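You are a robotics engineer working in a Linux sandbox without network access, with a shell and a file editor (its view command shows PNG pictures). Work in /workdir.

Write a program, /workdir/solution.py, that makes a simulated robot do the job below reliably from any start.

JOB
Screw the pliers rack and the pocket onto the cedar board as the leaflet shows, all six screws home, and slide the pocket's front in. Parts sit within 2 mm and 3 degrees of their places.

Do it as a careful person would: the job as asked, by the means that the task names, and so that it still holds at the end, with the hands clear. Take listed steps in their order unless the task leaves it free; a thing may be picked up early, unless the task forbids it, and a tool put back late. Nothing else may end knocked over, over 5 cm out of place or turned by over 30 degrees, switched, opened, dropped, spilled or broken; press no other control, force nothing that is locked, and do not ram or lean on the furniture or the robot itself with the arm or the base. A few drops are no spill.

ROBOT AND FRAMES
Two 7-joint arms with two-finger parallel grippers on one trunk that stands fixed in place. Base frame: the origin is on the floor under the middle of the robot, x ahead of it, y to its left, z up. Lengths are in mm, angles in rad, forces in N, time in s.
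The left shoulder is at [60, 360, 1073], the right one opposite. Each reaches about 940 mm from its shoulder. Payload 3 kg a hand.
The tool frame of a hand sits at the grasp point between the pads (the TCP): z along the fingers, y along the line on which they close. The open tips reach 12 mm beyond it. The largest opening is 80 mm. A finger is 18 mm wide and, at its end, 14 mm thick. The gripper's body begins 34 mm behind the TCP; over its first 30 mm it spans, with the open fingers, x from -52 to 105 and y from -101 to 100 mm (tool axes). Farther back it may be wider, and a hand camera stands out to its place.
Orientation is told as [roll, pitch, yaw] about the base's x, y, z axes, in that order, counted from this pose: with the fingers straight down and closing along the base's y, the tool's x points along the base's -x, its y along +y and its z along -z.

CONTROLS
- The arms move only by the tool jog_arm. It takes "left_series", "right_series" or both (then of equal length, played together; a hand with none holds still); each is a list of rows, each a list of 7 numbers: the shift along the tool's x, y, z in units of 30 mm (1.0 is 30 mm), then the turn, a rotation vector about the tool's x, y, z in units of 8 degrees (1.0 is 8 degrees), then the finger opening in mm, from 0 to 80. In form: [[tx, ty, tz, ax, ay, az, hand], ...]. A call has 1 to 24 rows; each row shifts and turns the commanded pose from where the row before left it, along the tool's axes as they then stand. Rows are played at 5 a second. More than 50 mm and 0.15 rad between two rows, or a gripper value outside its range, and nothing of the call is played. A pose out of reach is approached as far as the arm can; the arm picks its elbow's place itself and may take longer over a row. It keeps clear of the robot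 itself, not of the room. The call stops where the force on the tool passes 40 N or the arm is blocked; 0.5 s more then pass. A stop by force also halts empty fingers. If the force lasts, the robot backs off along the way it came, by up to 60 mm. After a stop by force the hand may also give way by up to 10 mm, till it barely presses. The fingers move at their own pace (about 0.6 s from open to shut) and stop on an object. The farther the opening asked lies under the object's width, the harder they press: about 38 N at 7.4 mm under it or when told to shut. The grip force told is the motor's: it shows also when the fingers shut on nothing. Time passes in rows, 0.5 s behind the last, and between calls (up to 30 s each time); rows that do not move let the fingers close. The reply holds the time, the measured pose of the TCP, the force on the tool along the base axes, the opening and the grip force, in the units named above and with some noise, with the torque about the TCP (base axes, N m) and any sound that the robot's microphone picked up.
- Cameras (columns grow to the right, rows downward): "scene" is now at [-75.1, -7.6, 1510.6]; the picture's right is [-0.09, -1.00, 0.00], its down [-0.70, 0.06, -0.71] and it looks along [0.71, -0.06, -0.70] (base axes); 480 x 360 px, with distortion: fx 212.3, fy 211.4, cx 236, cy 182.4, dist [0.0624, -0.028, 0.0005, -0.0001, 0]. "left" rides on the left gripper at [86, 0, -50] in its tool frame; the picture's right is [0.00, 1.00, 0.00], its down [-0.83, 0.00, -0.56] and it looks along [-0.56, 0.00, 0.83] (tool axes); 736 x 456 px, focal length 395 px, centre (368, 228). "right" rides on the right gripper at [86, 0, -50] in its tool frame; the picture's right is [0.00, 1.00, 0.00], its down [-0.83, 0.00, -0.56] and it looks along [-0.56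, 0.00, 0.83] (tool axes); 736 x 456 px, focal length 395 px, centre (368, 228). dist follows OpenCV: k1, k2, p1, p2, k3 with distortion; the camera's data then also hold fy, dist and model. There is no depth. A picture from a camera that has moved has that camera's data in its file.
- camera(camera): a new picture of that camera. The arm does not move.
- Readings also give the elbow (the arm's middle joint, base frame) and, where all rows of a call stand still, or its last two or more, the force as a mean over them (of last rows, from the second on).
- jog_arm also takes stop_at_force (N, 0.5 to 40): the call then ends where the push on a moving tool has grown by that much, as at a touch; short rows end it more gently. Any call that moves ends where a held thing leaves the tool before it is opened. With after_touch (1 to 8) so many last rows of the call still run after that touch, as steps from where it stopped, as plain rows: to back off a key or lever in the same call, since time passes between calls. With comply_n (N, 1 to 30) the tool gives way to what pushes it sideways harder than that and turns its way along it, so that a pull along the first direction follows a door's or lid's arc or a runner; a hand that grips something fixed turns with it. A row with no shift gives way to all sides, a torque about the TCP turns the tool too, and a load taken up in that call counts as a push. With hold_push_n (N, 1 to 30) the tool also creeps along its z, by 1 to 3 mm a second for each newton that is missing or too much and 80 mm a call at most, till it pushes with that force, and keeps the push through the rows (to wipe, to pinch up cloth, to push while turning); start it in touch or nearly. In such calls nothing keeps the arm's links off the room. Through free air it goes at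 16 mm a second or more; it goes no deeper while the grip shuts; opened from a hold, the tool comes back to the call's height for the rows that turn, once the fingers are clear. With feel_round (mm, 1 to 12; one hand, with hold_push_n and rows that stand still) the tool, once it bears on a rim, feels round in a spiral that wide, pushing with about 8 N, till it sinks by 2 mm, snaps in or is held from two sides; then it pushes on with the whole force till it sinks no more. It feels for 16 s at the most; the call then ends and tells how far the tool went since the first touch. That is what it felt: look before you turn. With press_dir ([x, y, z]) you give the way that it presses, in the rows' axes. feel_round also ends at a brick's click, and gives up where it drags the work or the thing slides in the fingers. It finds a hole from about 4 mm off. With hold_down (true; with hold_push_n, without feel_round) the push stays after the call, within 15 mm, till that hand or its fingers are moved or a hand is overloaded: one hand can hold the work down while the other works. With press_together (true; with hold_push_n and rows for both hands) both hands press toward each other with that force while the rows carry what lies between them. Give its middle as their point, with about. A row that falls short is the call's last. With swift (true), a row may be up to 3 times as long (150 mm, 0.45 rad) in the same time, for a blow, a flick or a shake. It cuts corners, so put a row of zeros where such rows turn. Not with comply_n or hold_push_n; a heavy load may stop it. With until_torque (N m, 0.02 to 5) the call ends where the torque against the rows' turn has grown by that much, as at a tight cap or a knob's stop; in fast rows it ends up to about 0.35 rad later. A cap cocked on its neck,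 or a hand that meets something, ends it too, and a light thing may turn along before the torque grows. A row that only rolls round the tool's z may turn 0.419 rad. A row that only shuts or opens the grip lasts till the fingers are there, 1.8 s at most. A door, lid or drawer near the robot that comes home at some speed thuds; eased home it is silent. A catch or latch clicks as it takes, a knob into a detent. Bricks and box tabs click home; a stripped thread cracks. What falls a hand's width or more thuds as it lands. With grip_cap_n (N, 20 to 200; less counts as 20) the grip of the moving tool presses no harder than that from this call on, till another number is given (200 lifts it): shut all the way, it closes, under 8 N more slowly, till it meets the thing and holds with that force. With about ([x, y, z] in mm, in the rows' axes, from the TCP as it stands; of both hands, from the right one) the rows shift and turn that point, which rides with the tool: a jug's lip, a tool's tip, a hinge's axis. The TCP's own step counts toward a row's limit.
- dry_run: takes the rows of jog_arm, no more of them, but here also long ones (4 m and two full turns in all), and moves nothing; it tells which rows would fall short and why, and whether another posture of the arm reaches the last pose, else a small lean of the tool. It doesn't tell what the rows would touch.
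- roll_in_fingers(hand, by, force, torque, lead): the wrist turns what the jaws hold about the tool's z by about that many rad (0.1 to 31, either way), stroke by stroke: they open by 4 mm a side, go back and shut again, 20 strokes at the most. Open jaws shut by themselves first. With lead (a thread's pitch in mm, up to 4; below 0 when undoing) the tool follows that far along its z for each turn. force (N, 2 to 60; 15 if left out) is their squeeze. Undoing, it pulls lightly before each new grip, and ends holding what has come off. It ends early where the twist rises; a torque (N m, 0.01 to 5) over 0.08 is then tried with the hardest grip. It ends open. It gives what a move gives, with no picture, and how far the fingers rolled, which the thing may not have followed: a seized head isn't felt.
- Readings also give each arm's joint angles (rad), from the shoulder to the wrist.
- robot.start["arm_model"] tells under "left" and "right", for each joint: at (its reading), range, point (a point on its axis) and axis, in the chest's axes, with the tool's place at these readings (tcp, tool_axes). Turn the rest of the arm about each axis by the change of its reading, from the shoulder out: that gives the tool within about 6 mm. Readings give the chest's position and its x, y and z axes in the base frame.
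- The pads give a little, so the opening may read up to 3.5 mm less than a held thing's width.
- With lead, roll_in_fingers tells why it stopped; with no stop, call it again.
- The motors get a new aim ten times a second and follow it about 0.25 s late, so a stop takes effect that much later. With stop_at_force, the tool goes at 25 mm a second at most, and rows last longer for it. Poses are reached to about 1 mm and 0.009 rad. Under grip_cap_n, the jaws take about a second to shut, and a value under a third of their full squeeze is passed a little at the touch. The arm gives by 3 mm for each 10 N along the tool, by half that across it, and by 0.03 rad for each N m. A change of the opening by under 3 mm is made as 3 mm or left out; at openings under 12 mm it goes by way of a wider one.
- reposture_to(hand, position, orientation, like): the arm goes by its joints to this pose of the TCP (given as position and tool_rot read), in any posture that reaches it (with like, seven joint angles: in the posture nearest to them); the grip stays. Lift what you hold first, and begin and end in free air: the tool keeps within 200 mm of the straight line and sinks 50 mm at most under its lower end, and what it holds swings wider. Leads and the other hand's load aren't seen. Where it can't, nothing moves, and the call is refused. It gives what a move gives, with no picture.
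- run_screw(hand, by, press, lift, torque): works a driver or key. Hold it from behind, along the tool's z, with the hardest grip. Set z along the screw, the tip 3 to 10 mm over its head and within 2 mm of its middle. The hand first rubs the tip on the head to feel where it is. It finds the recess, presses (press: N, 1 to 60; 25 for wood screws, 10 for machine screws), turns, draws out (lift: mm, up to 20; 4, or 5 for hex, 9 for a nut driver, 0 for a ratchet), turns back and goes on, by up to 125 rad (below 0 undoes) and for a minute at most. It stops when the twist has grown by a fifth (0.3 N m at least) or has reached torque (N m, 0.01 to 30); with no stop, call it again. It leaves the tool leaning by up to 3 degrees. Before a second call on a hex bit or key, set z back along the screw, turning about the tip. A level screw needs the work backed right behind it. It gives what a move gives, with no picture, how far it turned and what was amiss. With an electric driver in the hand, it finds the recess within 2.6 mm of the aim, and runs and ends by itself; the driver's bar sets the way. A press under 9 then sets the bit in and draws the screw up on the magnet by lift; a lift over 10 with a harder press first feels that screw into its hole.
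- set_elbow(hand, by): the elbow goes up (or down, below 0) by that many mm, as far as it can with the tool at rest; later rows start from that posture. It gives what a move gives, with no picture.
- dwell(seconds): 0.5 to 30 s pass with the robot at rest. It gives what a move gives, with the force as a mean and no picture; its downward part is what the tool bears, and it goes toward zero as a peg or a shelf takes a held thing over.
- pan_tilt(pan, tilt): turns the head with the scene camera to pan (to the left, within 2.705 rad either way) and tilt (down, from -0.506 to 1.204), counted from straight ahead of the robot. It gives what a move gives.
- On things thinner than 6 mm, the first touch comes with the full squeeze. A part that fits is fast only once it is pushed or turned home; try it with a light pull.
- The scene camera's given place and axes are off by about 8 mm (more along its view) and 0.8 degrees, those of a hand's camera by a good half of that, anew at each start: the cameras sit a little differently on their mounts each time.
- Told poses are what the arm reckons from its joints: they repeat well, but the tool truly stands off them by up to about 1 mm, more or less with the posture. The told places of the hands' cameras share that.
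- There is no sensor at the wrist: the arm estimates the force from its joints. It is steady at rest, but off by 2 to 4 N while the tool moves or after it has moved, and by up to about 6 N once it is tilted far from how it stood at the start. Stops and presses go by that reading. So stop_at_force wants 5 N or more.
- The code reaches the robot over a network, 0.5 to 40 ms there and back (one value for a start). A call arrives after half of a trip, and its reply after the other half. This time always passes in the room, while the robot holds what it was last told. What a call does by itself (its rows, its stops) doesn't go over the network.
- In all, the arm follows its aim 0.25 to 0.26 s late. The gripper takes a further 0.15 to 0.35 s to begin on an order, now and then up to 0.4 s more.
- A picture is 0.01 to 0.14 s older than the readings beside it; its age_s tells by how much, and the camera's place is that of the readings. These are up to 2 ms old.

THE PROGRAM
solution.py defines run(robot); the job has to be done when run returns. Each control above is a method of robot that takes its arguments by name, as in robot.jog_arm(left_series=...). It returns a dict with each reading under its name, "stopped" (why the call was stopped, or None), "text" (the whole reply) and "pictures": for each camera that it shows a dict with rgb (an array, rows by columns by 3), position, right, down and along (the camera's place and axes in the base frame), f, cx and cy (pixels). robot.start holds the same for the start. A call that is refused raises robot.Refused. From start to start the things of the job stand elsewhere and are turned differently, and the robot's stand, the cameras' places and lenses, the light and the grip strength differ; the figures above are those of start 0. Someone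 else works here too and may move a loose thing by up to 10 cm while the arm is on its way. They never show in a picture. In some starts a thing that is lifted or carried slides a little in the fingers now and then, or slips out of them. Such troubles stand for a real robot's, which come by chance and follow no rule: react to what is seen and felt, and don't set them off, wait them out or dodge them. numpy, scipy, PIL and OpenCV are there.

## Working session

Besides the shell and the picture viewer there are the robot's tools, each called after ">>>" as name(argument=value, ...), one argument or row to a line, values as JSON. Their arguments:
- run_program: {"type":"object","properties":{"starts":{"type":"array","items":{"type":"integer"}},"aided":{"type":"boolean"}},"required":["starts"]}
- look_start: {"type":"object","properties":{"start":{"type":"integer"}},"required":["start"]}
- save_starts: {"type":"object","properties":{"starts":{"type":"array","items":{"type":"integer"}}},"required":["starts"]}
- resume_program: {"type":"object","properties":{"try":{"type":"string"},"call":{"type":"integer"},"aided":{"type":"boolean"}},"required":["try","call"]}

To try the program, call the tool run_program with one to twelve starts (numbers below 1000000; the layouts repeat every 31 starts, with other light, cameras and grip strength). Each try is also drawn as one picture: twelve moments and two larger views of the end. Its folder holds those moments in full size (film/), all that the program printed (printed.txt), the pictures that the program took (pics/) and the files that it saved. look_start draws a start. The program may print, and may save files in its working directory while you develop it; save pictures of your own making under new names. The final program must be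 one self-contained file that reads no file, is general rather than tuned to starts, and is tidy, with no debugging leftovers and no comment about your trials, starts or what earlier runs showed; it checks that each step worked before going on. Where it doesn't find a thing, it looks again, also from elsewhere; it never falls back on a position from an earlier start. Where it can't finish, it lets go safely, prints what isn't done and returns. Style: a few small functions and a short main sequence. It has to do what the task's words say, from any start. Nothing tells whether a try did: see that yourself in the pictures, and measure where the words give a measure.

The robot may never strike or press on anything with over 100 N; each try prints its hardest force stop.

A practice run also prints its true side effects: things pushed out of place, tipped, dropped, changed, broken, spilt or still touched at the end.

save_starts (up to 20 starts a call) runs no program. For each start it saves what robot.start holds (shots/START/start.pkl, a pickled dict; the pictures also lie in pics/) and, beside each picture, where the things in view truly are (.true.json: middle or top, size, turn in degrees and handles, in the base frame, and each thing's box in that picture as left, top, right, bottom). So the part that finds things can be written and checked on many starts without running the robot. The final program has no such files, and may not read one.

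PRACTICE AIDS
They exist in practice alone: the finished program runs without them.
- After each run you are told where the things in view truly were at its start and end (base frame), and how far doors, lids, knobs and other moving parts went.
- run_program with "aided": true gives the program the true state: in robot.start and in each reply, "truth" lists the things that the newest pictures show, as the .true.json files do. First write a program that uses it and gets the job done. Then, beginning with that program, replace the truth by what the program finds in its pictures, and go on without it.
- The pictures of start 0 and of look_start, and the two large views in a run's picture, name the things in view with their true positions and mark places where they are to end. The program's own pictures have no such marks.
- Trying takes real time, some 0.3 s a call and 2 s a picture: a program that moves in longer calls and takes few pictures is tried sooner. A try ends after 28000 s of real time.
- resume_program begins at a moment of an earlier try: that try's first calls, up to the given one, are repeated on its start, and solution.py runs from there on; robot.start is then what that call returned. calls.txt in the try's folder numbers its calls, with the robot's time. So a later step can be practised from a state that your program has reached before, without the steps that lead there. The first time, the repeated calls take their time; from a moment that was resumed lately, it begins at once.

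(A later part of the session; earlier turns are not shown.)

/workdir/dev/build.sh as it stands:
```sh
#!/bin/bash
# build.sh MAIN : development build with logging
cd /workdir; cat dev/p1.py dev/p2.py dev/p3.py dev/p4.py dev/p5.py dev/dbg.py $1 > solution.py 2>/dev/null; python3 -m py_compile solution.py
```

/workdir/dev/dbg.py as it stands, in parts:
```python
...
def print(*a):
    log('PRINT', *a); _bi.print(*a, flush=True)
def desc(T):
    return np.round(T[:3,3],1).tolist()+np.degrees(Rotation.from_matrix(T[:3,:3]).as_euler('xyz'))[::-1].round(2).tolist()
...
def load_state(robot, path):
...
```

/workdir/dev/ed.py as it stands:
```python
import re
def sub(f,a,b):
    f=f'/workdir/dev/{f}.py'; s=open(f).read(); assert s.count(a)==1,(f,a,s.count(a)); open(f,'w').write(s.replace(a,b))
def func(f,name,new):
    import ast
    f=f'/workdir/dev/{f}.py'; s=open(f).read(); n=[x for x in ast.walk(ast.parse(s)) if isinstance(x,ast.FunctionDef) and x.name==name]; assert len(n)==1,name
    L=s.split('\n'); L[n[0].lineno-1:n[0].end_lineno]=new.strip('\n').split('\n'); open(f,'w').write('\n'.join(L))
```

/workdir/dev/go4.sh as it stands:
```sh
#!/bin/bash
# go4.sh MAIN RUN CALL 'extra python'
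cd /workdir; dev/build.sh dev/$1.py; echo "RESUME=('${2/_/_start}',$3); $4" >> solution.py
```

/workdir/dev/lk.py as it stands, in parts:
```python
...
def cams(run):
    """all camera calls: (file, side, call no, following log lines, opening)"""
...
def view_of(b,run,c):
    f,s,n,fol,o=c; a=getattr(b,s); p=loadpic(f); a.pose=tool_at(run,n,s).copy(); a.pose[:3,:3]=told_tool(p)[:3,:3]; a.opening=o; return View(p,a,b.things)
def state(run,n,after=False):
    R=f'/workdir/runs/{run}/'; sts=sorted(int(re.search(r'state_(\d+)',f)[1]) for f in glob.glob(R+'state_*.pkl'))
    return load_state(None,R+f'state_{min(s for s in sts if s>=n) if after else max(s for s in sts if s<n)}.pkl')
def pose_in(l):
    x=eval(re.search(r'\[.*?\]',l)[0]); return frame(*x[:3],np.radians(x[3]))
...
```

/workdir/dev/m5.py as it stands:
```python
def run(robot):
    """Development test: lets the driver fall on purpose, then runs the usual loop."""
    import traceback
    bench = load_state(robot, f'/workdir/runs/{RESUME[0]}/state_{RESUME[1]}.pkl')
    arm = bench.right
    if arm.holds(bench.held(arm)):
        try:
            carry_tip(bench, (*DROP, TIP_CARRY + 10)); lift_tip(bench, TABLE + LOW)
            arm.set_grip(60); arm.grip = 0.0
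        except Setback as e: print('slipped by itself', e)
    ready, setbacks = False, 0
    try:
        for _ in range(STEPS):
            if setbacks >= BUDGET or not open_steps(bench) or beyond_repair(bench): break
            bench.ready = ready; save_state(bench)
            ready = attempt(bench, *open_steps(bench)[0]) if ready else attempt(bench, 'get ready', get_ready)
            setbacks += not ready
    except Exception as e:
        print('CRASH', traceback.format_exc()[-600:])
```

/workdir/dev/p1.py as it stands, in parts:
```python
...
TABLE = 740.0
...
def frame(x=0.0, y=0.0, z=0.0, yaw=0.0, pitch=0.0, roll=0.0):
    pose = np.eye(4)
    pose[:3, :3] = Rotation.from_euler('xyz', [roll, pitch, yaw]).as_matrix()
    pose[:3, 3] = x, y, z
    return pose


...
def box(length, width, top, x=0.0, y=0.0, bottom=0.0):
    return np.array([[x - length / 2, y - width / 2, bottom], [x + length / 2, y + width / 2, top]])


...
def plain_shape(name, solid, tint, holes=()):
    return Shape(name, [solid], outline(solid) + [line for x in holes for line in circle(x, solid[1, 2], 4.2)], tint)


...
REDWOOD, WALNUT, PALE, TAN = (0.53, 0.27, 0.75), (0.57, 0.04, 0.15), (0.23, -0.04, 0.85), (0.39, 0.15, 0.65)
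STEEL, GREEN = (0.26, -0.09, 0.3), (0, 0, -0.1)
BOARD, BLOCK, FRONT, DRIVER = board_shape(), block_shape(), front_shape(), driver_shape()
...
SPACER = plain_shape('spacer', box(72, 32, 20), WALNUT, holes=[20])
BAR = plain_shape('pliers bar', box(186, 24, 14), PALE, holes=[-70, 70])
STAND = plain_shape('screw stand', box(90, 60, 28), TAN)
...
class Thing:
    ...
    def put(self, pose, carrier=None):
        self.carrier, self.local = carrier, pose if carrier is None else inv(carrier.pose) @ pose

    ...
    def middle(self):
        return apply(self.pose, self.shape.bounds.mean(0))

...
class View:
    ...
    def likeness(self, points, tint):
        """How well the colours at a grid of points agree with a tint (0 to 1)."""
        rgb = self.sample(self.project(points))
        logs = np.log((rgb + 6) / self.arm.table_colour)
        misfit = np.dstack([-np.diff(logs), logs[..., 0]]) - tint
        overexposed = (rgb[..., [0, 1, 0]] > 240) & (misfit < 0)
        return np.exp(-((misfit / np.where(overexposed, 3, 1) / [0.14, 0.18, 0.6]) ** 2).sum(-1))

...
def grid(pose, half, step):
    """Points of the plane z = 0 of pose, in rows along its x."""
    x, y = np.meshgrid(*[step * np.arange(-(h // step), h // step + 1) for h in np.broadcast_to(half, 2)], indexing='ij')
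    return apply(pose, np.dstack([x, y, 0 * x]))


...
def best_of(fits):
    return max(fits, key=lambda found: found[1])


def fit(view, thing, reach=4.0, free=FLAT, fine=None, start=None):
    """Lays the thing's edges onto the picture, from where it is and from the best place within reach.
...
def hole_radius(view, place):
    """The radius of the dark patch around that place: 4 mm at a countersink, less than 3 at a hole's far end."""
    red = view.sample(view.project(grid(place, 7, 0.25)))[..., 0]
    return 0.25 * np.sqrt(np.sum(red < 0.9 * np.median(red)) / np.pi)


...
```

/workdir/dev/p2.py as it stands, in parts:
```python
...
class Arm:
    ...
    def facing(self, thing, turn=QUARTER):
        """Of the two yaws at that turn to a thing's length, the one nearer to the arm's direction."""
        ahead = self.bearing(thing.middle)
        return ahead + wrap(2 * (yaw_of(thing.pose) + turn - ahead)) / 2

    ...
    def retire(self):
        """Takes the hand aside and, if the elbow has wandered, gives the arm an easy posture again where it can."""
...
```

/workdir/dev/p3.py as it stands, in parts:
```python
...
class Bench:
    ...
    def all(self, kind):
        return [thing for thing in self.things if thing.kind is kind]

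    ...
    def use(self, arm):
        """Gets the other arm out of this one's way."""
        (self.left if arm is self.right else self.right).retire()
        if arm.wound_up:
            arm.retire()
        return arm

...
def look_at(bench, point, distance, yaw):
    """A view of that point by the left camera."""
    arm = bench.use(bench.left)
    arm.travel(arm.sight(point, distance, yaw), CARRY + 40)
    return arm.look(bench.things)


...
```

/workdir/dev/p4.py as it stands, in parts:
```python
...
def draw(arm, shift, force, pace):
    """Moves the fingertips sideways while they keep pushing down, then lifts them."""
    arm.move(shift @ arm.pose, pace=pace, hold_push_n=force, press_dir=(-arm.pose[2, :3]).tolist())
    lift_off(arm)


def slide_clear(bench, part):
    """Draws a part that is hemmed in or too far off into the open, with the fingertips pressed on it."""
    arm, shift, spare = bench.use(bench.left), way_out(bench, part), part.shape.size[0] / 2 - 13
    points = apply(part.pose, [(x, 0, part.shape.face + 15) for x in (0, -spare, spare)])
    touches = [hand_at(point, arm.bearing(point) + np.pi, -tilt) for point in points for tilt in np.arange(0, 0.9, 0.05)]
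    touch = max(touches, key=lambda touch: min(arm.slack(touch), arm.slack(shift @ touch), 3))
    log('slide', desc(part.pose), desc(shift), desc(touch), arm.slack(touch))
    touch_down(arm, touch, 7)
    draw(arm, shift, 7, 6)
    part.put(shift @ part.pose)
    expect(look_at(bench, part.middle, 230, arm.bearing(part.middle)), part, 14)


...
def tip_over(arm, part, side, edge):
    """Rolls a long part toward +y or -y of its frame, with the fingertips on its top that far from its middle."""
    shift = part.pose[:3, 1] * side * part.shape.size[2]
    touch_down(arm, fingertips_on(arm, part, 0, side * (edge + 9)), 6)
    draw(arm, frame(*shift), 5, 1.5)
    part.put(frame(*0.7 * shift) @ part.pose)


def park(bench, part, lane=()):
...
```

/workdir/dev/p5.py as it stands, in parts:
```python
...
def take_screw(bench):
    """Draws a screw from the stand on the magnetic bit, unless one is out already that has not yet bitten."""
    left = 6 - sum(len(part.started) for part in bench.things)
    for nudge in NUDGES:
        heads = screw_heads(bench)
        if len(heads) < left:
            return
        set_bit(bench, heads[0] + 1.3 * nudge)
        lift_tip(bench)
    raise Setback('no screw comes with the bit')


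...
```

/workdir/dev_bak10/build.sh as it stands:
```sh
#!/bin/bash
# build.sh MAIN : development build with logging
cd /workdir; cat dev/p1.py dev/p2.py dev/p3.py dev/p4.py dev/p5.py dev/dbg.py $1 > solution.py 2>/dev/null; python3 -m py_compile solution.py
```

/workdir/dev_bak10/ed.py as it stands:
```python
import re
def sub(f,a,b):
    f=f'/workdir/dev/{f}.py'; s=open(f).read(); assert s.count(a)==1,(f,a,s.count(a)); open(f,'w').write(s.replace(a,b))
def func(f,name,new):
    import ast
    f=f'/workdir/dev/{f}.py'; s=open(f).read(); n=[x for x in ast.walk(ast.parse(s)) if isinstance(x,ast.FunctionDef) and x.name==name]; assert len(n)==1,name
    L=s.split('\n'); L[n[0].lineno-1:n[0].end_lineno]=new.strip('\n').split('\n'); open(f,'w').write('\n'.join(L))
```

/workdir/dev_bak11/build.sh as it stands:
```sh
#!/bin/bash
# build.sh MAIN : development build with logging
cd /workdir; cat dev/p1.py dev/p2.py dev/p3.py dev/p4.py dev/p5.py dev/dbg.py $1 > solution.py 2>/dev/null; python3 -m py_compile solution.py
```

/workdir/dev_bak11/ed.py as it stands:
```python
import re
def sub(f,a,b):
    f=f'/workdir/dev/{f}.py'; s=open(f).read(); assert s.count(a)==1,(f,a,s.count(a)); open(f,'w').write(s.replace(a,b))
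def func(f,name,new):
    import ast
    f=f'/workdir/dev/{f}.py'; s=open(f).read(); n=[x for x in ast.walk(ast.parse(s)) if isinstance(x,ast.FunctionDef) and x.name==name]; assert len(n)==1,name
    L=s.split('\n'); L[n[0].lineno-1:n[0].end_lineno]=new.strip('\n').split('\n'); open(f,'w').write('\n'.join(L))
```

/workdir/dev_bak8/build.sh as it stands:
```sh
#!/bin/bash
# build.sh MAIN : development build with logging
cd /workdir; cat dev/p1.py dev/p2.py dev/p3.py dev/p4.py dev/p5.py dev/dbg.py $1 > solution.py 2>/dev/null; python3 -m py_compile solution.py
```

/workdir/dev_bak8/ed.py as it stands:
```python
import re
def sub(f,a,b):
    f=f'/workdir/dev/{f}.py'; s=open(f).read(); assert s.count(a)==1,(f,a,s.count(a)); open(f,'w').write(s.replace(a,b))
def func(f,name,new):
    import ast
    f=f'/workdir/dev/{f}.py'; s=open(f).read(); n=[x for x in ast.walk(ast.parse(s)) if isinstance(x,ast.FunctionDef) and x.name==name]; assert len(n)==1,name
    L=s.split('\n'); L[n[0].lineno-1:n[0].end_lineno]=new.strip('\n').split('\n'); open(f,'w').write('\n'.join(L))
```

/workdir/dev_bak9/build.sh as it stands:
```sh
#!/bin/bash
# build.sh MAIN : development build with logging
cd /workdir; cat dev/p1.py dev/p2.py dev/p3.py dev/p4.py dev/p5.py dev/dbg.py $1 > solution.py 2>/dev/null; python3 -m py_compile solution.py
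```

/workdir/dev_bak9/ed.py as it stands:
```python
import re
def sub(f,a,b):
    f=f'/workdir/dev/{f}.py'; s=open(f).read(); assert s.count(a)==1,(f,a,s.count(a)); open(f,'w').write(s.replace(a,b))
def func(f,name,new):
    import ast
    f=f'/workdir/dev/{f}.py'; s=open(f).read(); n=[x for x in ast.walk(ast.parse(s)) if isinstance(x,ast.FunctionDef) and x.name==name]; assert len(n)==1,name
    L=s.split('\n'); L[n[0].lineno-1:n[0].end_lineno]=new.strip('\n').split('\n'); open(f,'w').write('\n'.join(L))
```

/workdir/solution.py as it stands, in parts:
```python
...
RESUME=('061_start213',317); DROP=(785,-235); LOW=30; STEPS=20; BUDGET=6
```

```bash
cd /workdir; grep -v "^confirm\|settle\|^  #\|^ends\|^body\|^driver \[\|^hold\|^grasp" runs/073_start213/trace.txt | cut -c1-140 | awk '{k=$1; if(k==p && (k=="aimed"||k=="pressed"||k=="rests"||k=="driving")) next; p=k; print}' | grep -v "aimed\|pressed\|circled" | head -110
```

```text
STATE 320
=== STEP get ready
fallen [615.6, -189.3, 748.8, 140.58, 0.0, 0.0] 5 -17
lay [720.0, -560.0, 740.0, -90.0, 0.0, 0.0] 64.20792228649128
fallen [718.4, -560.0, 739.6, -88.06, 0.0, 0.0] 6 57
fallen [695.3, -559.1, 746.1, -90.48, 0.0, 0.0] 7 42
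fallen [678.6, -560.6, 739.7, -88.13, 0.0, 0.0] 0 25
returned 4.780700659352533
STATE 399
=== STEP place the left block
put down grooved block [800.0, 240.0, 740.0, 0.66, 0.0, 0.0]
marks grooved block [[4.0, 4.0], [4.2, 4.2]] [[0.0, 0.0], [0.54, 0.0]]
marks grooved block [[4.1, 4.1], [4.0, 4.0]] [[0.47, 0.0], [0.0, 0.0]]
PRINT Trying to place the left block: stopped in row 6 (left hand): the held thing left the tool.
STATE 431
=== STEP get ready
found grooved block [797.4, 238.7, 740.0, 14.28] 1.76 
STATE 437
=== STEP place the left block
marks grooved block [[4.0, 4.0], [4.2, 4.2]] [[0.0, 0.0], [0.52, 0.0]]
proud 0.29 (np.float64(0.8635019699534676), np.float64(0.5336423049325276))
mounted grooved block [0.4, -0.3, -0.3, -0.19, 0.17, 0.21] [0.72 0.43 0.82]
STATE 462
=== STEP drive a screw of the left block
driver in holder 0.3 [1.7, 2.9, 0.0, -0.0, 0.0, 0.0] 0.6293103448275862
bias [-0.4, -0.0, 0.9, 0.0, 0.0, 0.0] [1.5, -1.4, -0.0, 0.0, -0.53, -0.53]
heads [[0.79, 0.22], [0.88, 0.14], [0.01, 0.86], [0.02, 0.93], [0.02, 0.89], [0.02, 0.92]]
heads [[0.76, 0.24], [0.9, 0.12], [0.01, 0.85], [0.02, 0.92], [0.01, 0.88], [0.02, 0.9]]
heads [[0.78, 0.23], [0.95, 0.1], [0.01, 0.85], [0.02, 0.87], [0.01, 0.85], [0.02, 0.86]]
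heads [[0.82, 0.19], [0.95, 0.06], [0.01, 0.87], [0.02, 0.9], [0.01, 0.86], [0.02, 0.88]]
heads [[0.77, 0.23], [0.93, 0.11], [0.01, 0.85], [0.02, 0.89], [0.01, 0.86], [0.02, 0.87]]
heads [[0.8, 0.19], [0.93, 0.07], [0.01, 0.85], [0.03, 0.96], [0.02, 0.89], [0.02, 0.93]]
heads [[0.78, 0.21], [0.93, 0.09], [0.01, 0.86], [0.02, 0.93], [0.01, 0.88], [0.02, 0.92]]
heads [[0.75, 0.25], [0.93, 0.12], [0.01, 0.82], [0.02, 0.85], [0.01, 0.83], [0.02, 0.85]]
heads [[0.77, 0.22], [0.94, 0.07], [0.01, 0.86], [0.02, 0.94], [0.02, 0.89], [0.02, 0.93]]
heads [[0.82, 0.18], [0.79, 0.21], [0.01, 0.85], [0.02, 0.9], [0.01, 0.88], [0.02, 0.88]]
heads [[0.8, 0.21], [0.84, 0.16], [0.01, 0.85], [0.02, 0.92], [0.01, 0.88], [0.02, 0.91]]
heads [[0.74, 0.27], [0.84, 0.17], [0.01, 0.85], [0.02, 0.91], [0.01, 0.88], [0.02, 0.89]]
heads [[0.8, 0.21], [0.81, 0.2], [0.01, 0.87], [0.02, 0.91], [0.02, 0.88], [0.02, 0.89]]
heads [[0.81, 0.2], [0.88, 0.13], [0.01, 0.87], [0.02, 0.93], [0.02, 0.9], [0.02, 0.92]]
PRINT Trying to drive a screw of the left block: no screw comes with the bit.
STATE 590
=== STEP get ready
STATE 596
=== STEP drive a screw of the left block
heads [[0.76, 0.21], [0.85, 0.11], [0.02, 0.89], [0.02, 0.95], [0.02, 0.91], [0.02, 0.94]]
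heads [[0.77, 0.24], [0.83, 0.16], [0.01, 0.85], [0.02, 0.92], [0.02, 0.89], [0.02, 0.9]]
heads [[0.79, 0.22], [0.89, 0.13], [0.01, 0.85], [0.02, 0.93], [0.01, 0.88], [0.02, 0.92]]
heads [[0.81, 0.2], [0.87, 0.12], [0.01, 0.88], [0.02, 0.94], [0.02, 0.89], [0.02, 0.92]]
heads [[0.77, 0.23], [0.88, 0.14], [0.01, 0.87], [0.02, 0.92], [0.02, 0.89], [0.02, 0.89]]
heads [[0.8, 0.19], [0.85, 0.13], [0.01, 0.88], [0.02, 0.93], [0.02, 0.89], [0.02, 0.92]]
heads [[0.73, 0.26], [0.82, 0.15], [0.01, 0.86], [0.02, 0.93], [0.02, 0.89], [0.02, 0.92]]
heads [[0.82, 0.15], [0.87, 0.11], [0.01, 0.87], [0.02, 0.93], [0.01, 0.89], [0.02, 0.92]]
heads [[0.83, 0.19], [0.87, 0.13], [0.01, 0.87], [0.02, 0.92], [0.01, 0.88], [0.02, 0.91]]
heads [[0.78, 0.18], [0.79, 0.1], [0.01, 0.86], [0.03, 0.96], [0.02, 0.89], [0.02, 0.94]]
heads [[0.75, 0.25], [0.87, 0.16], [0.01, 0.82], [0.02, 0.86], [0.01, 0.83], [0.01, 0.84]]
heads [[0.8, 0.19], [0.88, 0.13], [0.01, 0.86], [0.02, 0.91], [0.01, 0.87], [0.02, 0.9]]
heads [[0.81, 0.19], [0.86, 0.13], [0.01, 0.87], [0.02, 0.94], [0.02, 0.91], [0.02, 0.92]]
heads [[0.81, 0.2], [0.88, 0.12], [0.01, 0.87], [0.02, 0.92], [0.02, 0.89], [0.02, 0.91]]
PRINT Trying to drive a screw of the left block: no screw comes with the bit.
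STATE 704
=== STEP get ready
STATE 710
=== STEP drive a screw of the left block
heads [[0.77, 0.22], [0.02, 0.94], [0.01, 0.87], [0.02, 0.93], [0.01, 0.88], [0.02, 0.92]]
place [0.2, -0.3, 0.0, -0.36, 0.0, 0.0]
   rests [ 0.9  0.9 28.7]
PRINT Trying to drive a screw of the left block: the screw does not go into its hole.
STATE 794
=== STEP get ready
STATE 800
=== STEP drive a screw of the left block
heads [[0.79, 0.21], [0.02, 0.93], [0.01, 0.86], [0.02, 0.92], [0.01, 0.88], [0.02, 0.91]]
place [0.1, -0.3, 0.0, -0.51, 0.0, 0.0]
   rests [ 0.8  0.8 26.9]
   driving 15 [2.6 2.4 4.4] 0
aim error [ 1.   0.6 -0. ]
   driving 19 [ 2.   1.7 -0.8] 0
screwed [0.1]
moved [-1.4 -0.7  0.1] local [66.3, -0.2, 16.0, 88.73, 0.0, 0.0]
STATE 831
=== STEP place the right block
put down grooved block [800.0, 240.0, 740.0, -179.18, 0.0, 0.0]
proud 1.93 (np.float64(1.0191380942656443), np.float64(2.103468066410528))
felt (np.float64(2.748068402406241), np.float64(0.7082905800239132))
mounted grooved block [0.8, -0.6, 0.2, 0.9, -0.45, -1.7] [1.42 0.76 0.93]
proud 2.26 (np.float64(0.7633024124209136), np.float64(2.3248278913977174))
felt (np.float64(4.442009296463329), np.float64(1.7258759582550738))
mounted grooved block [0.3, 0.3, -0.4, 0.4, -0.17, -0.09] [0.58 0.55 0.91]
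STATE 884
=== STEP drive a screw of the right block
heads [[0.81, 0.19], [0.03, 0.95], [0.01, 0.86], [0.02, 0.95], [0.02, 0.9], [0.02, 0.92]]
heads [[0.87, 0.13], [0.02, 0.93], [0.01, 0.87], [0.02, 0.92], [0.02, 0.88], [0.02, 0.91]]
heads [[0.85, 0.17], [0.02, 0.88], [0.01, 0.84], [0.02, 0.87], [0.01, 0.84], [0.02, 0.86]]
heads [[0.86, 0.15], [0.03, 0.94], [0.01, 0.87], [0.02, 0.93], [0.02, 0.9], [0.02, 0.91]]
heads [[0.01, 0.79], [0.03, 0.95], [0.01, 0.87], [0.02, 0.95], [0.02, 0.91], [0.02, 0.95]]
place [0.4, 0.3, 0.0, 0.33, 0.0, 0.0]
   rests [ 1.3  0.4 26.7]
   driving 15 [1.9 1.3 3.7] 0
aim error [1.9 1.1 0.3]
   driving 19 [2.  1.4 0.1] 0
screwed [-0.07]
moved [-1.6  0.1  0. ] local [146.3, -0.2, 16.0, -91.38, 0.0, 0.0]
STATE 947
=== STEP put the driver back
returned 0.11237939851446299
STATE 960
=== STEP fetch the front
PRINT Trying to fetch the front: stopped in row 6 (left hand): the held thing left the tool.
STATE 968
```

View /workdir/runs/073_start213/film.png

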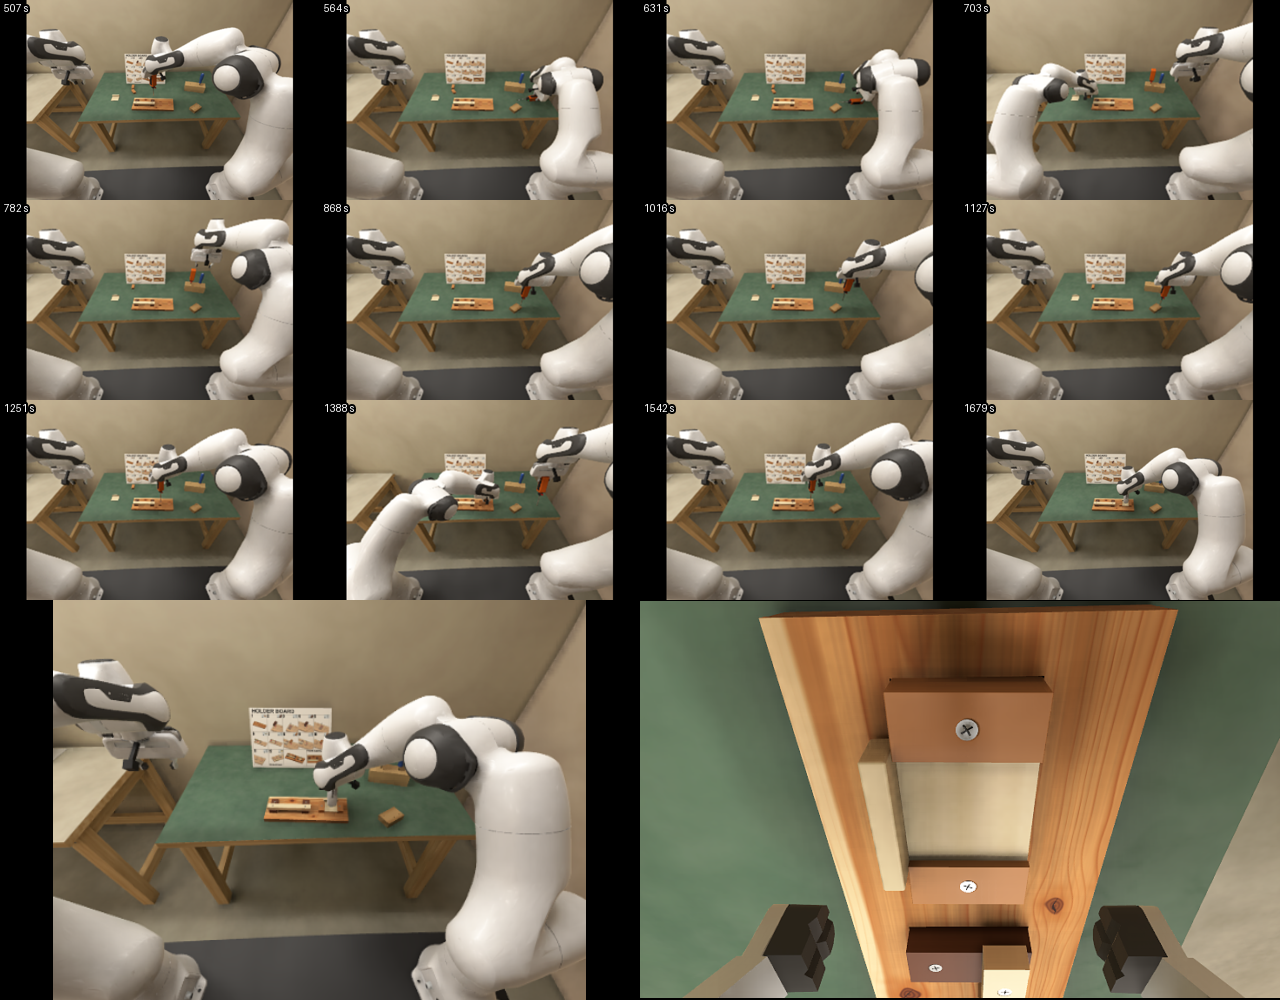

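```bash
cd /workdir; grep "^driver\|aimed\|pressed\|circled\|confirm screw stand" runs/073_start213/trace.txt | cut -c1-110 | head -36; echo; grep "^driver\|aimed\|pressed\|circled\|confirm screw stand" runs/061_start213/trace.txt | cut -c1-110 | head -14; grep -n "aimed" -A4 runs/073_start213/trace.txt | sed 's/ T\[.*\] o/ o/; s/ J\[.*//' | cut -c1-150 | head -12
```

```text
confirm screw stand [608.8, -355.5, 740.0, 124.29] [0.47 0.   0.8  0.82] 
confirm screw stand [609.8, -355.2, 740.0, 124.2] [1.09 0.   0.98 0.85] 
driver in holder 0.3 [1.7, 2.9, 0.0, -0.0, 0.0, 0.0] 0.6293103448275862
driver [1.5, -0.0, -1.1, 0.0, -0.42, 0.01] tip in tool [53.18, -1.33, 189.1]
confirm screw stand [609.4, -355.2, 740.0, 124.34] [0.44 0.   0.97 0.79] 
   aimed [-0.2 -0.3 -3.7]
   pressed [ 0.1 -1.3  0.8]
   circled [ 1.1 -1.3  5.6]
driver [0.4, -0.2, -0.3, 0.0, -0.1, -0.13] tip in tool [52.94, -1.49, 189.52]
confirm screw stand [609.2, -355.3, 740.0, 124.31] [0.21 0.   0.94 0.78] 
   aimed [-0.2 -0.2 -3.8]
   pressed [2.5 0.  4.5]
driver [-0.1, -0.0, 0.1, -0.0, 0.03, -0.02] tip in tool [53.0, -1.51, 189.38]
confirm screw stand [609.2, -355.3, 740.0, 124.29] [0.01 0.   0.94 0.75] 
   aimed [-0.1 -0.3 -2.7]
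   pressed [ 1.8 -0.   4.4]
driver [-0.1, 0.2, 0.2, -0.0, 0.04, 0.04] tip in tool [53.07, -1.35, 189.12]
confirm screw stand [609.5, -355.4, 740.0, 124.32] [0.25 0.   0.9  0.77] 
   aimed [ 0.  -0.3 -2.9]
   pressed [ 3.1 -0.3  4.4]
driver [0.2, 0.2, 0.1, -0.0, -0.05, 0.07] tip in tool [52.84, -1.13, 189.05]
confirm screw stand [609.3, -355.0, 740.0, 124.35] [0.45 0.   0.94 0.76] 
   aimed [-0.1 -0.2 -3.3]
   pressed [2.3 0.  4.9]
driver [0.3, 0.2, -0.3, -0.0, -0.09, 0.08] tip in tool [52.59, -0.9, 189.39]
confirm screw stand [609.7, -355.2, 740.0, 124.37] [0.4  0.   0.93 0.79] 
   aimed [-0.   0.3 -3. ]
   pressed [3.  0.2 4.5]
driver [-0.3, 0.9, 0.2, 0.0, 0.08, 0.36] tip in tool [52.82, -0.0, 189.12]
confirm screw stand [609.2, -355.3, 740.0, 124.35] [0.45 0.   0.94 0.79] 
   aimed [-0.2  0.  -2.6]
   pressed [2.5 0.2 4.5]
driver [0.4, -0.2, -0.3, 0.0, -0.11, -0.1] tip in tool [52.5, -0.2, 189.5]
confirm screw stand [609.2, -355.4, 740.0, 124.32] [0.05 0.   0.94 0.74] 
   aimed [-0.  -0.3 -3.3]
   pressed [3.  0.2 4.2]

confirm screw stand [618.5, -354.6, 740.0, 120.73] [2.72 0.   1.   0.73] 
confirm screw stand [619.3, -354.7, 740.0, 120.73] [0.82 0.   0.98 0.8 ] 
driver in holder 0.3 [-0.5, 0.9, 0.0, 0.0, 0.0, 0.0] 0.9741379310344828
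driver [1.2, -0.2, -0.7, -0.0, -0.34, -0.03] tip in tool [58.22, 0.6, 187.91]
confirm screw stand [618.5, -354.8, 740.0, 120.83] [0.84 0.   0.95 0.75] 
   aimed [ 0.2  0.1 -3.2]
   pressed [ 1.7 -0.9  0.6]
   circled [ 1.8 -0.5  2.9]
driver [0.0, 0.2, 0.1, -0.0, -0.01, 0.05] tip in tool [58.16, 0.76, 187.87]
confirm screw stand [615.9, -353.9, 740.0, 121.97] [2.75 0.02 0.98 0.77] 
driver [0.2, -0.3, -0.2, 0.0, -0.06, -0.1] tip in tool [58.0, 0.47, 188.09]
driver [0.0, 0.1, -0.0, 0.0, -0.0, 0.04] tip in tool [57.99, 0.58, 188.1]
driver [0.2, 0.1, 0.3, -0.0, -0.05, 0.03] tip in tool [57.71, 0.64, 187.84]
confirm screw stand [616.1, -354.2, 740.0, 121.95] [0.3  0.   0.95 0.77] 
258:   aimed [-0.2 -0.3 -3.7]
259-  #480 jog_arm {'right': 8} t=805.2 | [611.3, -387.3, 972.6] [0.009, -0.287, -0.051] F[0.4, 0.8, 3.7] o41.9 g41.0
260-   pressed [ 0.1 -1.3  0.8]
261-  #481 jog_arm {'right': 9} t=807.5 | [611.6, -387.0, 967.8] [0.007, -0.281, -0.051] F[0.9, -0.1, -4.9] o41.9 g41.3
262-   circled [ 1.1 -1.3  5.6]
--
274:   aimed [-0.2 -0.2 -3.8]
275-  #488 jog_arm {'right': 8} t=819.0 | [610.9, -389.3, 969.3] [0.012, -0.274, -0.035] F[1.2, 0.1, -2.3] o41.9 g41.3
276-   pressed [2.5 0.  4.5]
277-  #489 jog_arm {'right': 7} t=820.9 | [611.2, -389.4, 1040.0] [0.012, -0.274, -0.035] F[0.3, -0.6, -5.4] o41.9 g41.4
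278-  #490 jog_arm {'right': 9} t=823.2 | [513.4, -210.5, 1039.7] [0.007, -0.272, 0.003] F[0.9, -0.3, -3.8] o41.9 g41.1
--
```

```bash
cd /workdir; grep "^driver \[" runs/073_start213/trace.txt | sed 's/.*tool //' | tr '\n' ' ' | cut -c1-1200; echo; grep "pressed\|circled" runs/073_start213/trace.txt | sed 's/ *pressed//; s/ *circled/c/' | tr '\n' ' '; python3 - <<'EOF'
import cv2,numpy as np,glob,re
R='/workdir/runs/073_start213/'
L=open(R+'trace.txt').read().split('\n'); fs=sorted(glob.glob(R+'pics/*.png'),key=lambda f:int(f.split('/')[-1].split('_')[0])); fs=[f for f in fs if '/000_' not in f]
k=0; sel=[]
for i,l in enumerate(L):
    if re.match(r"  #\d+ camera",l):
        if any(x.startswith('heads') for x in L[i+1:i+4]): sel.append(fs[k])
        k+=1
print(len(fs),k,len(sel))
ims=[cv2.imread(sel[i])[20:320,60:480] for i in (0,1,13,27,28,30)]
cv2.imwrite('/workdir/pics/m.png',np.vstack([np.hstack(ims[:3]),np.hstack(ims[3:])]))
EOF
```

```text
[53.18, -1.33, 189.1] [52.94, -1.49, 189.52] [53.0, -1.51, 189.38] [53.07, -1.35, 189.12] [52.84, -1.13, 189.05] [52.59, -0.9, 189.39] [52.82, -0.0, 189.12] [52.5, -0.2, 189.5] [53.57, 0.17, 190.07] [52.52, 0.22, 189.49] [52.76, 0.63, 189.26] [52.57, 0.65, 189.47] [52.87, 0.01, 189.23] [52.88, 0.11, 189.34] [52.76, 0.21, 189.24] [52.48, 0.99, 189.69] [52.89, 0.14, 189.35] [52.97, 0.14, 189.35] [52.96, 0.16, 189.41] [52.91, 0.1, 189.52] [52.94, 0.14, 189.48] [53.13, 0.1, 189.3] [52.98, 0.09, 189.47] [52.87, 1.2, 189.6] [53.01, 0.12, 189.41] [53.12, 0.09, 189.34] [52.86, 0.04, 189.63] [53.03, 0.06, 189.46] [52.9, 1.05, 189.53] [52.8, 0.98, 189.62] [53.29, 0.88, 190.0] [53.22, 0.87, 190.09] [51.65, 0.48, 190.53] [51.44, 0.56, 190.53] [51.33, 0.57, 190.56] [51.42, 0.61, 190.52] [51.28, 0.6, 190.63] [51.07, 0.66, 190.74] [51.07,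 0.54, 190.72] [49.89, 0.66, 191.15] [51.28, 0.88, 189.89] 

 [ 0.1 -1.3  0.8] c [ 1.1 -1.3  5.6]  [2.5 0.  4.5]  [ 1.8 -0.   4.4]  [ 3.1 -0.3  4.4]  [2.3 0.  4.9]  [3.  0.2 4.5]  [2.5 0.2 4.5]  [3.  0.2 4.2]  [ 2.3 -0.5  1.9]  [2.9 0.6 4.2]  [2.6 0.3 4.7]  [2.3 0.1 4.6]  [2.3 0.9 4.9]  [ 2.8 -0.2  0.8] c [ 2.5 -0.8  4.3]  [2.2 0.2 4.8]  [2.5 0.5 4.5]  [2.4 0.3 4.3]  [2.  0.2 4.6]  [2.2 0.2 4. ]  [2.4 0.  4.8]  [2.1 0.1 3.7]  [2.4 0.1 4.6]  [ 2.  -0.1  4.8]  [2.4 0.5 4.5]  [ 1.9 -0.8  4.8]  [2.1 1.2 4.4]  [2.2 0.5 4.4]  [ 0.9 -0.5  0.7] c [ 0.9 -0.4  3.2]  [ 2.2 -0.7  0.7] c [ 2.1 -0.9  4.9]  [1.7 0.5 4.5]  [2.9 0.2 4.2]  [ 0.8 -0.4  0.8] c [ 0.7 -0.1  3.3] 108 108 35
```

View /workdir/pics/m.png

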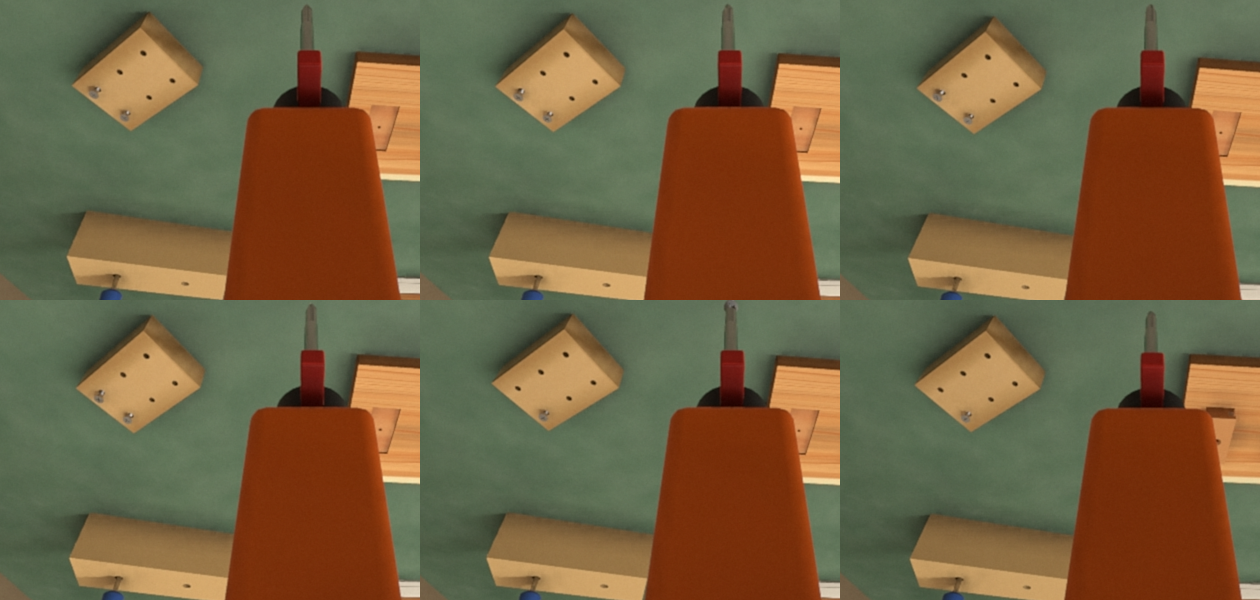

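```bash
cd /workdir; python3 - <<'EOF'
import glob,collections
c=collections.Counter(); big=[]
for f in sorted(glob.glob('runs/0[45]*/trace.txt')+glob.glob('runs/061*/trace.txt')):
    n=0
    for l in open(f):
        if l.startswith('   aimed'): n+=1
        if l.startswith(('place','=== STEP','   rests')) and n:
            c[n]+=1
            if n>=4: big.append((f[5:17],n))
            n=0
print(sorted(c.items()),big)
EOF
cat dev/t_head2.py | head -30; sed -n '30,60p' dev/lk.py
```

```text
[(1, 380), (2, 12), (3, 1), (5, 2)] [('048_start156', 5), ('049_start179', 5)]
from t_head import *
import tv,t_drv
def lg(*a):
    if a[0]=='head': print(f'{a[1]:.2f}@{a[2]}',end=' ')
tv.log=lg
for run in ['028_start0','025_start13','029_start22']:
    for v,n,p,part in hole_views(run): print(n,end=':'); head_over(v,p)
    print()
for run in ['028_start0','025_start13','028_start22','025_start5','025_start0']:
    R=f'/workdir/runs/{run}/'; b=load_state(None,sorted(glob.glob(R+'state_*.pkl'),key=lambda f:int(re.search(r'state_(\d+)',f)[1]))[-3]); k=0
    for f,n,ls in looks(run):
        if 'tip in tool' in ls[0] and ls[1].startswith('confirm screw stand'):
            k+=1
            if k%3!=1: continue
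            x=eval(re.search(r'\[.*?\]',ls[1])[0]); v=rv(b,'right',f,42); S=frame(*x[:3],np.radians(x[3])); print(run[4:],n,end=': ')
            for x in (-30,0,30):
                for y in (-15,15): head_over(v,apply(S,(x,y,28)))
            print()
    R=f'/workdir/runs/{run}/'; sts=sorted(int(re.search(r'state_(\d+)',f)[1]) for f in glob.glob(R+'state_*.pkl'))
    return load_state(None,R+f'state_{min(s for s in sts if s>=n) if after else max(s for s in sts if s<n)}.pkl')
def pose_in(l):
    x=eval(re.search(r'\[.*?\]',l)[0]); return frame(*x[:3],np.radians(x[3]))
if __name__=='__main__':
    run=sys.argv[1].replace('_','_start'); ns=[int(a) for a in sys.argv[2:]]; ims=[]
    for f,s,n,fol,o in cams(run):
        if n in ns: ims.append(loadpic(f)['rgb']); print(n,f[-14:],fol[:2])
    mont(ims,'/workdir/pics/m.png',cols=2)
```

```bash
cd /workdir/dev; cat > t_cent.py <<'EOF'
from lk import *
def cent(v,place):
    for _ in range(3):
        pts=grid(place,5,0.5); w=(v.likeness(pts,STEEL)-0.3*v.likeness(pts,TAN)).clip(0)*(norm(pts-place[:3,3],axis=-1)<5)
        c=np.average(pts.reshape(-1,3),axis=0,weights=w.ravel()+1e-9); place=frame(*c)
    return c
for run in ['073_start213','053_start190','053_start191','053_start192','054_start203','054_start204','061_start217','061_start221']:
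    try: C=cams(run)
    except Exception as e: continue
    out=[]
    for c in C:
        if any(l.startswith('heads') for l in c[3]):
            b=state(run,c[2]); 
            try: v=view_of(b,run,c)
            except Exception: continue
            S=pose_in([l for l in c[3] if l.startswith('confirm screw')][0]); H=eval([l for l in c[3] if l.startswith('heads')][0][6:])
            places=[S@frame(x,y,37) for x in (-30,0,30) for y in (-15,15)]
            out.append([(cent(v,p)-p[:3,3])[:2] for p,h in zip(places,H) if h[0]>0.4])
    if run.startswith('073'): print(run,[np.round(o,1).tolist() for o in out[:35:3]])
    else:
        a=np.vstack([o for o in out if o]); print(run,len(a),a.mean(0).round(2),a.std(0).round(2),np.abs(a).max(0).round(1))
EOF
python3 t_cent.py
```

```text
073_start213 [[[-2.4, 0.7], [-1.7, 0.1]], [[-2.4, 0.8], [0.1, 0.6]], [[-2.3, 0.6], [0.1, 0.5]], [[-2.3, 0.7], [-2.5, 1.0]], [[-2.4, 0.7], [-1.6, -0.5]], [[-2.4, 0.7], [0.8, 0.3]], [[-2.4, 0.7], [0.6, 0.3]], [[-2.2, 0.6], [0.6, 0.2]], [[-2.5, 0.8], [0.5, 0.4]], [[-2.3, 0.7], [0.7, 0.1]], [[-2.2, 0.8]], [[0.7, 0.1]]]
053_start191 36 [-0.49  0.71] [0.93 0.43] [1.7 1.2]
054_start203 41 [-0.86  0.7 ] [0.63 0.69] [1.8 1.8]
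054_start204 47 [-0.85  0.13] [0.97 0.53] [2.  1.3]
061_start217 36 [-0.64  0.56] [0.78 0.4 ] [1.9 1.4]
061_start221 36 [-0.54 -0.28] [0.92 0.48] [1.7 1.2]
```

```bash
cd /workdir; sed -i 's/set_bit(bench, heads\[0\] + 1.3 \* nudge)/set_bit(bench, heads[0] + 1.6 * nudge)/' dev/p5.py; grep -n "STATE\|=== \|^lane\|^slide\|^put down" runs/061_start213/trace.txt | head -12; cat > dev/m6.py <<'EOF'

def run(robot):
    """Development test of sliding and rolling."""
    import traceback
    bench = load_state(robot, f'/workdir/runs/{RESUME[0]}/state_{RESUME[1]}.pkl')
    try:
        arm = bench.use(bench.left)
        far = max(bench.all(BLOCK), key=lambda b: b.middle[0])
        if SLIDE:
            far.put(far.pose)
            global way_out
            keep = way_out; way_out = lambda b, p: frame(-40, 40)
            slide_clear(bench, far); print('slid to', desc(far.pose)); way_out = keep
        bar = bench.all(BAR)[0]; park(bench, bar); print('bar', desc(bar.pose))
        side_shape = plain_shape('pliers bar', box(186, 14, 24), PALE)
        for edge in EDGES:
            flat = bar.shape is BAR
            tip_over(arm, bar, 1, edge if flat else 2); print('height', arm.height - 40 - TABLE)
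            view = look_at(bench, bar.middle, 230, arm.facing(bar))
            res = []
            for shape in (BAR, side_shape):
                bar.shape = shape; res.append((*fit(view, bar, 14), shape))
            pose, m, bar.shape = best_of(res); bar.put(pose); print(edge, [round(r[1], 2) for r in res], desc(pose)[:4], [round(hole_radius(view, pose @ frame(x, 0, 14)), 1) for x in (-70, 70)])
    except Exception as e:
        print('CRASH', traceback.format_exc()[-600:])
EOF
ls runs/061_start213/*.pkl | xargs -n1 basename | sort -t_ -k2 -n | head -4
```

```text
1:STATE 0
2:=== STEP get ready
55:lane [781.6, -73.9, 740.0, -92.9, 0.0, 0.0] [670.0, 10.0, 740.0, -94.0, 0.0, 0.0] 19.79302649878207
69:put down pliers bar [680.0, 320.0, 740.0, -45.79, 0.0, 0.0]
72:STATE 43
73:=== STEP get ready
88:lane [783.2, -73.5, 740.0, -92.98, 0.0, 0.0] [670.0, 10.0, 740.0, -94.0, 0.0, 0.0] 19.793026498782183
102:put down pliers bar [680.0, 320.0, 740.0, -45.85, 0.0, 0.0]
123:put down spacer [720.0, 460.0, 740.0, 0.35, 0.0, 0.0]
145:lane [685.0, 0.6, 740.0, -93.84, 0.0, 0.0] [670.0, 10.0, 740.0, -94.0, 0.0, 0.0] 19.79302649878207
159:STATE 102
160:=== STEP place the left spacer
state_0.pkl
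state_43.pkl
state_102.pkl
state_123.pkl
```

```bash
cd /workdir; dev/go4.sh m6 061_213 102 'SLIDE=True; EDGES=[8,8,6,9,8]'
```

```text
(no output)
```

>>> resume_program(
  try="061_start213",
  call=102,
)

```text
start 213: the program ran to its end; ended at 185 s after 9 calls; force stops 0; side effects: none; picture: runs/074_start213/film.png
truly, at the start (base frame, mm): cedar board middle [783.0, -74.0, 749.0], turned -93.0 degrees; walnut spacer middle [720.0, 173.0, 750.0], turned -174.0 degrees; walnut spacer middle [612.0, 279.0, 750.0], turned 154.0 degrees; pliers bar middle [596.0, 17.0, 747.0], turned -81.0 degrees; grooved cherry block middle [857.0, 201.0, 750.0], turned -150.0 degrees; grooved cherry block middle [934.0, 216.0, 750.0], turned 0.0 degrees; pocket front middle [773.0, 366.0, 750.0], turned -90.0 degrees; wood screw middle [593.0, -337.0, 761.0], turned -59.0 degrees; wood screw middle [608.0, -363.0, 761.0], turned -59.0 degrees; wood screw middle [624.0, -389.0, 761.0], turned -59.0 degrees; wood screw middle [619.0, -322.0, 761.0], turned -59.0 degrees; wood screw middle [634.0, -347.0, 761.0], turned -59.0 degrees; wood screw middle [650.0, -373.0, 761.0], turned -59.0 degrees; screw stand middle [621.0, -355.0, 754.0], turned -59.0 degrees; electric cross screwdriver middle [885.0, -368.0, 899.0], turned -105.0 degrees; cross screwdriver middle [865.0, -449.0, 841.0], turned -105.0 degrees
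truly, at the end (base frame, mm): cedar board middle [675.0, 8.0, 749.0], turned -94.0 degrees; walnut spacer middle [612.0, 279.0, 750.0], turned 154.0 degrees; pliers bar middle [681.0, 320.0, 747.0], turned -46.0 degrees; grooved cherry block middle [857.0, 201.0, 750.0], turned -150.0 degrees; grooved cherry block middle [894.0, 253.0, 750.0], turned 1.0 degrees; pocket front middle [773.0, 366.0, 750.0], turned -90.0 degrees; wood screw middle [593.0, -337.0, 761.0], turned -59.0 degrees; wood screw middle [608.0, -363.0, 761.0], turned -59.0 degrees; wood screw middle [624.0, -389.0, 761.0], turned -59.0 degrees; wood screw middle [619.0, -322.0, 761.0], turned -59.0 degrees; wood screw middle [634.0, -347.0, 761.0], turned -59.0 degrees; wood screw middle [650.0, -373.0, 761.0], turned -59.0 degrees; holder board leaflet middle [1090.0, 81.0, 873.0], turned -93.0 degrees; screw stand middle [621.0, -355.0, 754.0], turned -59.0 degrees; cross screwdriver middle [865.0, -449.0, 841.0], turned -105.0 degrees; electric cross screwdriver middle [885.0, -368.0, 899.0], turned -105.0 degrees
truly, parts that move: way bar (green end pushed in: it drives in; red: o slides from -5 (shut) to 5 (open) mm: 5 at the start, 5 to 5 on the way, 5 at the end; electric cross screwdriver shaft turns from 0 (shut) to 360 (open) degrees: 0 at the start, 0 to 0 on the way, 0 at the end
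CRASH , 14)
           ~~~~~~~^^^^^^^^^^^^^^^^^^^^^^^^^^^^^^^^^^^^^^^^^^^^^^^^^^^
  File "solution.py", line 745, in look_at
    arm.travel(arm.sight(point, distance, yaw), CARRY + 40)
    ~~~~~~~~~~^^^^^^^^^^^^^^^^^^^^^^^^^^^^^^^^^^^^^^^^^^^^^
  File "solution.py", line 611, in travel
    require(apart(self.pose, goal)[0] < 6, f'the {self.side} hand does not get to its place')
    ~~~~~~~^^^^^^^^^^^^^^^^^^^^^^^^^^^^^^^^^^^^^^^^^^^^^^^^^^^^^^^^^^^^^^^^^^^^^^^^^^^^^^^^^^
  File "solution.py", line 31, in require
    raise Setback(complaint)
<run_path>.Setback: the left hand does not get to its place
```

```bash
cd /workdir; cat runs/074_start213/trace.txt | sed 's/ T\[[^]]*\] o/ o/; s/, .press_dir.: \[[^]]*\]//; s/left joints allow a turn about the tool.s z of//' | cut -c1-300 | head -14
```

```text
slide [932.8, 217.2, 740.0, -178.29, 0.0, 0.0] [-40.0, 40.0, 0.0, 0.0, 0.0, 0.0] [932.8, 217.2, 775.0, -9.29, -40.11, 180.0] 4.566192311458849
  #103 jog_arm {'left': 24} t=171.2 | [890.8, 193.0, 862.2] [-0.002, 0.62, -2.936] F[-2.1, -1.5, -1.7] o0.0 g22.0 J[0.1, 1.0, 0.2, 1.2, -0.8, 0.5, -2.1] : [1.571, -5.061]
  #104 jog_arm {'left': 6} t=172.9 | [933.3, 216.6, 794.2] [-0.002, 0.7, 2.97] F[-1.9, 0.4, 0.0] o0.0 g22.5 J[-0.1, 1.4, 0.4, 0.8, -0.8, 0.3, -2.8] : [0.873, -5.585]
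  #105 jog_arm {'left': 5, 'stop_at_force': 10} t=174.5 | [932.7, 216.9, 775.2] [-0.002, 0.7, 2.981] F[-0.9, -0.3, 0.3] o0.0 g23.3 J[-0.0, 1.5, 0.4, 0.7, -0.7, 0.3, -2.8] : [0.873, -5.585]
  #106 jog_arm {'left': 3, 'hold_push_n': 7} t=175.6 | [933.6, 217.1, 774.9] [-0.002, 0.705, 2.981] F[-3.8, 0.0, 8.2] o0.0 g22.5 J[-0.0, 1.5, 0.4, 0.7, -0.7, 0.3, -2.8] : [0.873, -5.411]
  #107 jog_arm {'left': 11, 'hold_push_n': 7} t=178.3 | [893.8, 254.8, 774.8] [0.004, 0.705, 2.983] F[0.0, -3.5, 6.7] o0.0 g22.9 J[-0.1, 1.3, 0.3, 1.1, -0.9, 0.1, -2.6] : [1.222, -5.934]
  #108 jog_arm {'left': 3} t=179.4 | [892.6, 256.9, 809.1] [0.003, 0.696, 2.985] F[-0.7, -1.2, -0.3] o0.0 g22.7 J[-0.2, 1.2, 0.3, 1.2, -0.9, 0.1, -2.6] : [1.222, -5.934]
  #109 jog_arm {'left': 24} t=182.8 | [867.8, 256.1, 879.6] [0.005, 0.381, -1.839] F[-1.3, -0.4, -0.3] o79.9 g0.0 J[0.2, 1.3, 0.1, 0.5, -0.4, 1.3, -1.5] left hand out of reach, approached as far as the arm can: row 14 (row 14: the arm is stretched; short by 1.0 mm and 0.07 rad) : [2.094, -3.665]
  #110 jog_arm {'left': 5} t=184.4 | [866.2, 261.2, 884.0] [0.115, 0.271, -1.445] F[-1.4, -0.3, -0.2] o79.9 g0.1 J[0.2, 1.2, -0.1, 0.6, -0.2, 1.3, -1.2] : [2.443, -3.316]
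  #111 jog_arm {'left': 12} t=185.3 | [862.8, 260.7, 884.9] [0.105, 0.246, -1.352] F[-1.2, 0.0, 0.6] o79.9 g0.1 J[0.2, 1.3, -0.1, 0.4, -0.1, 1.4, -1.2] left hand out of reach, approached as far as the arm can: row 2 (row 2: the arm is stretched; short by 1.0 mm and 0.122 rad) : [2.443, -3.316]
PRINT CRASH , 14)
           ~~~~~~~^^^^^^^^^^^^^^^^^^^^^^^^^^^^^^^^^^^^^^^^^^^^^^^^^^^
  File "solution.py", line 745, in look_at
    arm.travel(arm.sight(point, distance, yaw), CARRY + 40)
```

```bash
cd /workdir; python3 - <<'EOF'
import sys; sys.path.insert(0,'/workdir/dev')
from ed import *
sub('p4','''    draw(arm, shift, 7, 6)
''','''    draw(arm, shift, 7, 6)
    arm.retire()
''')
EOF
dev/go4.sh m6 061_213 102 'SLIDE=True; EDGES=[8,8,6,9,8]'
```

```text
(no output)
```

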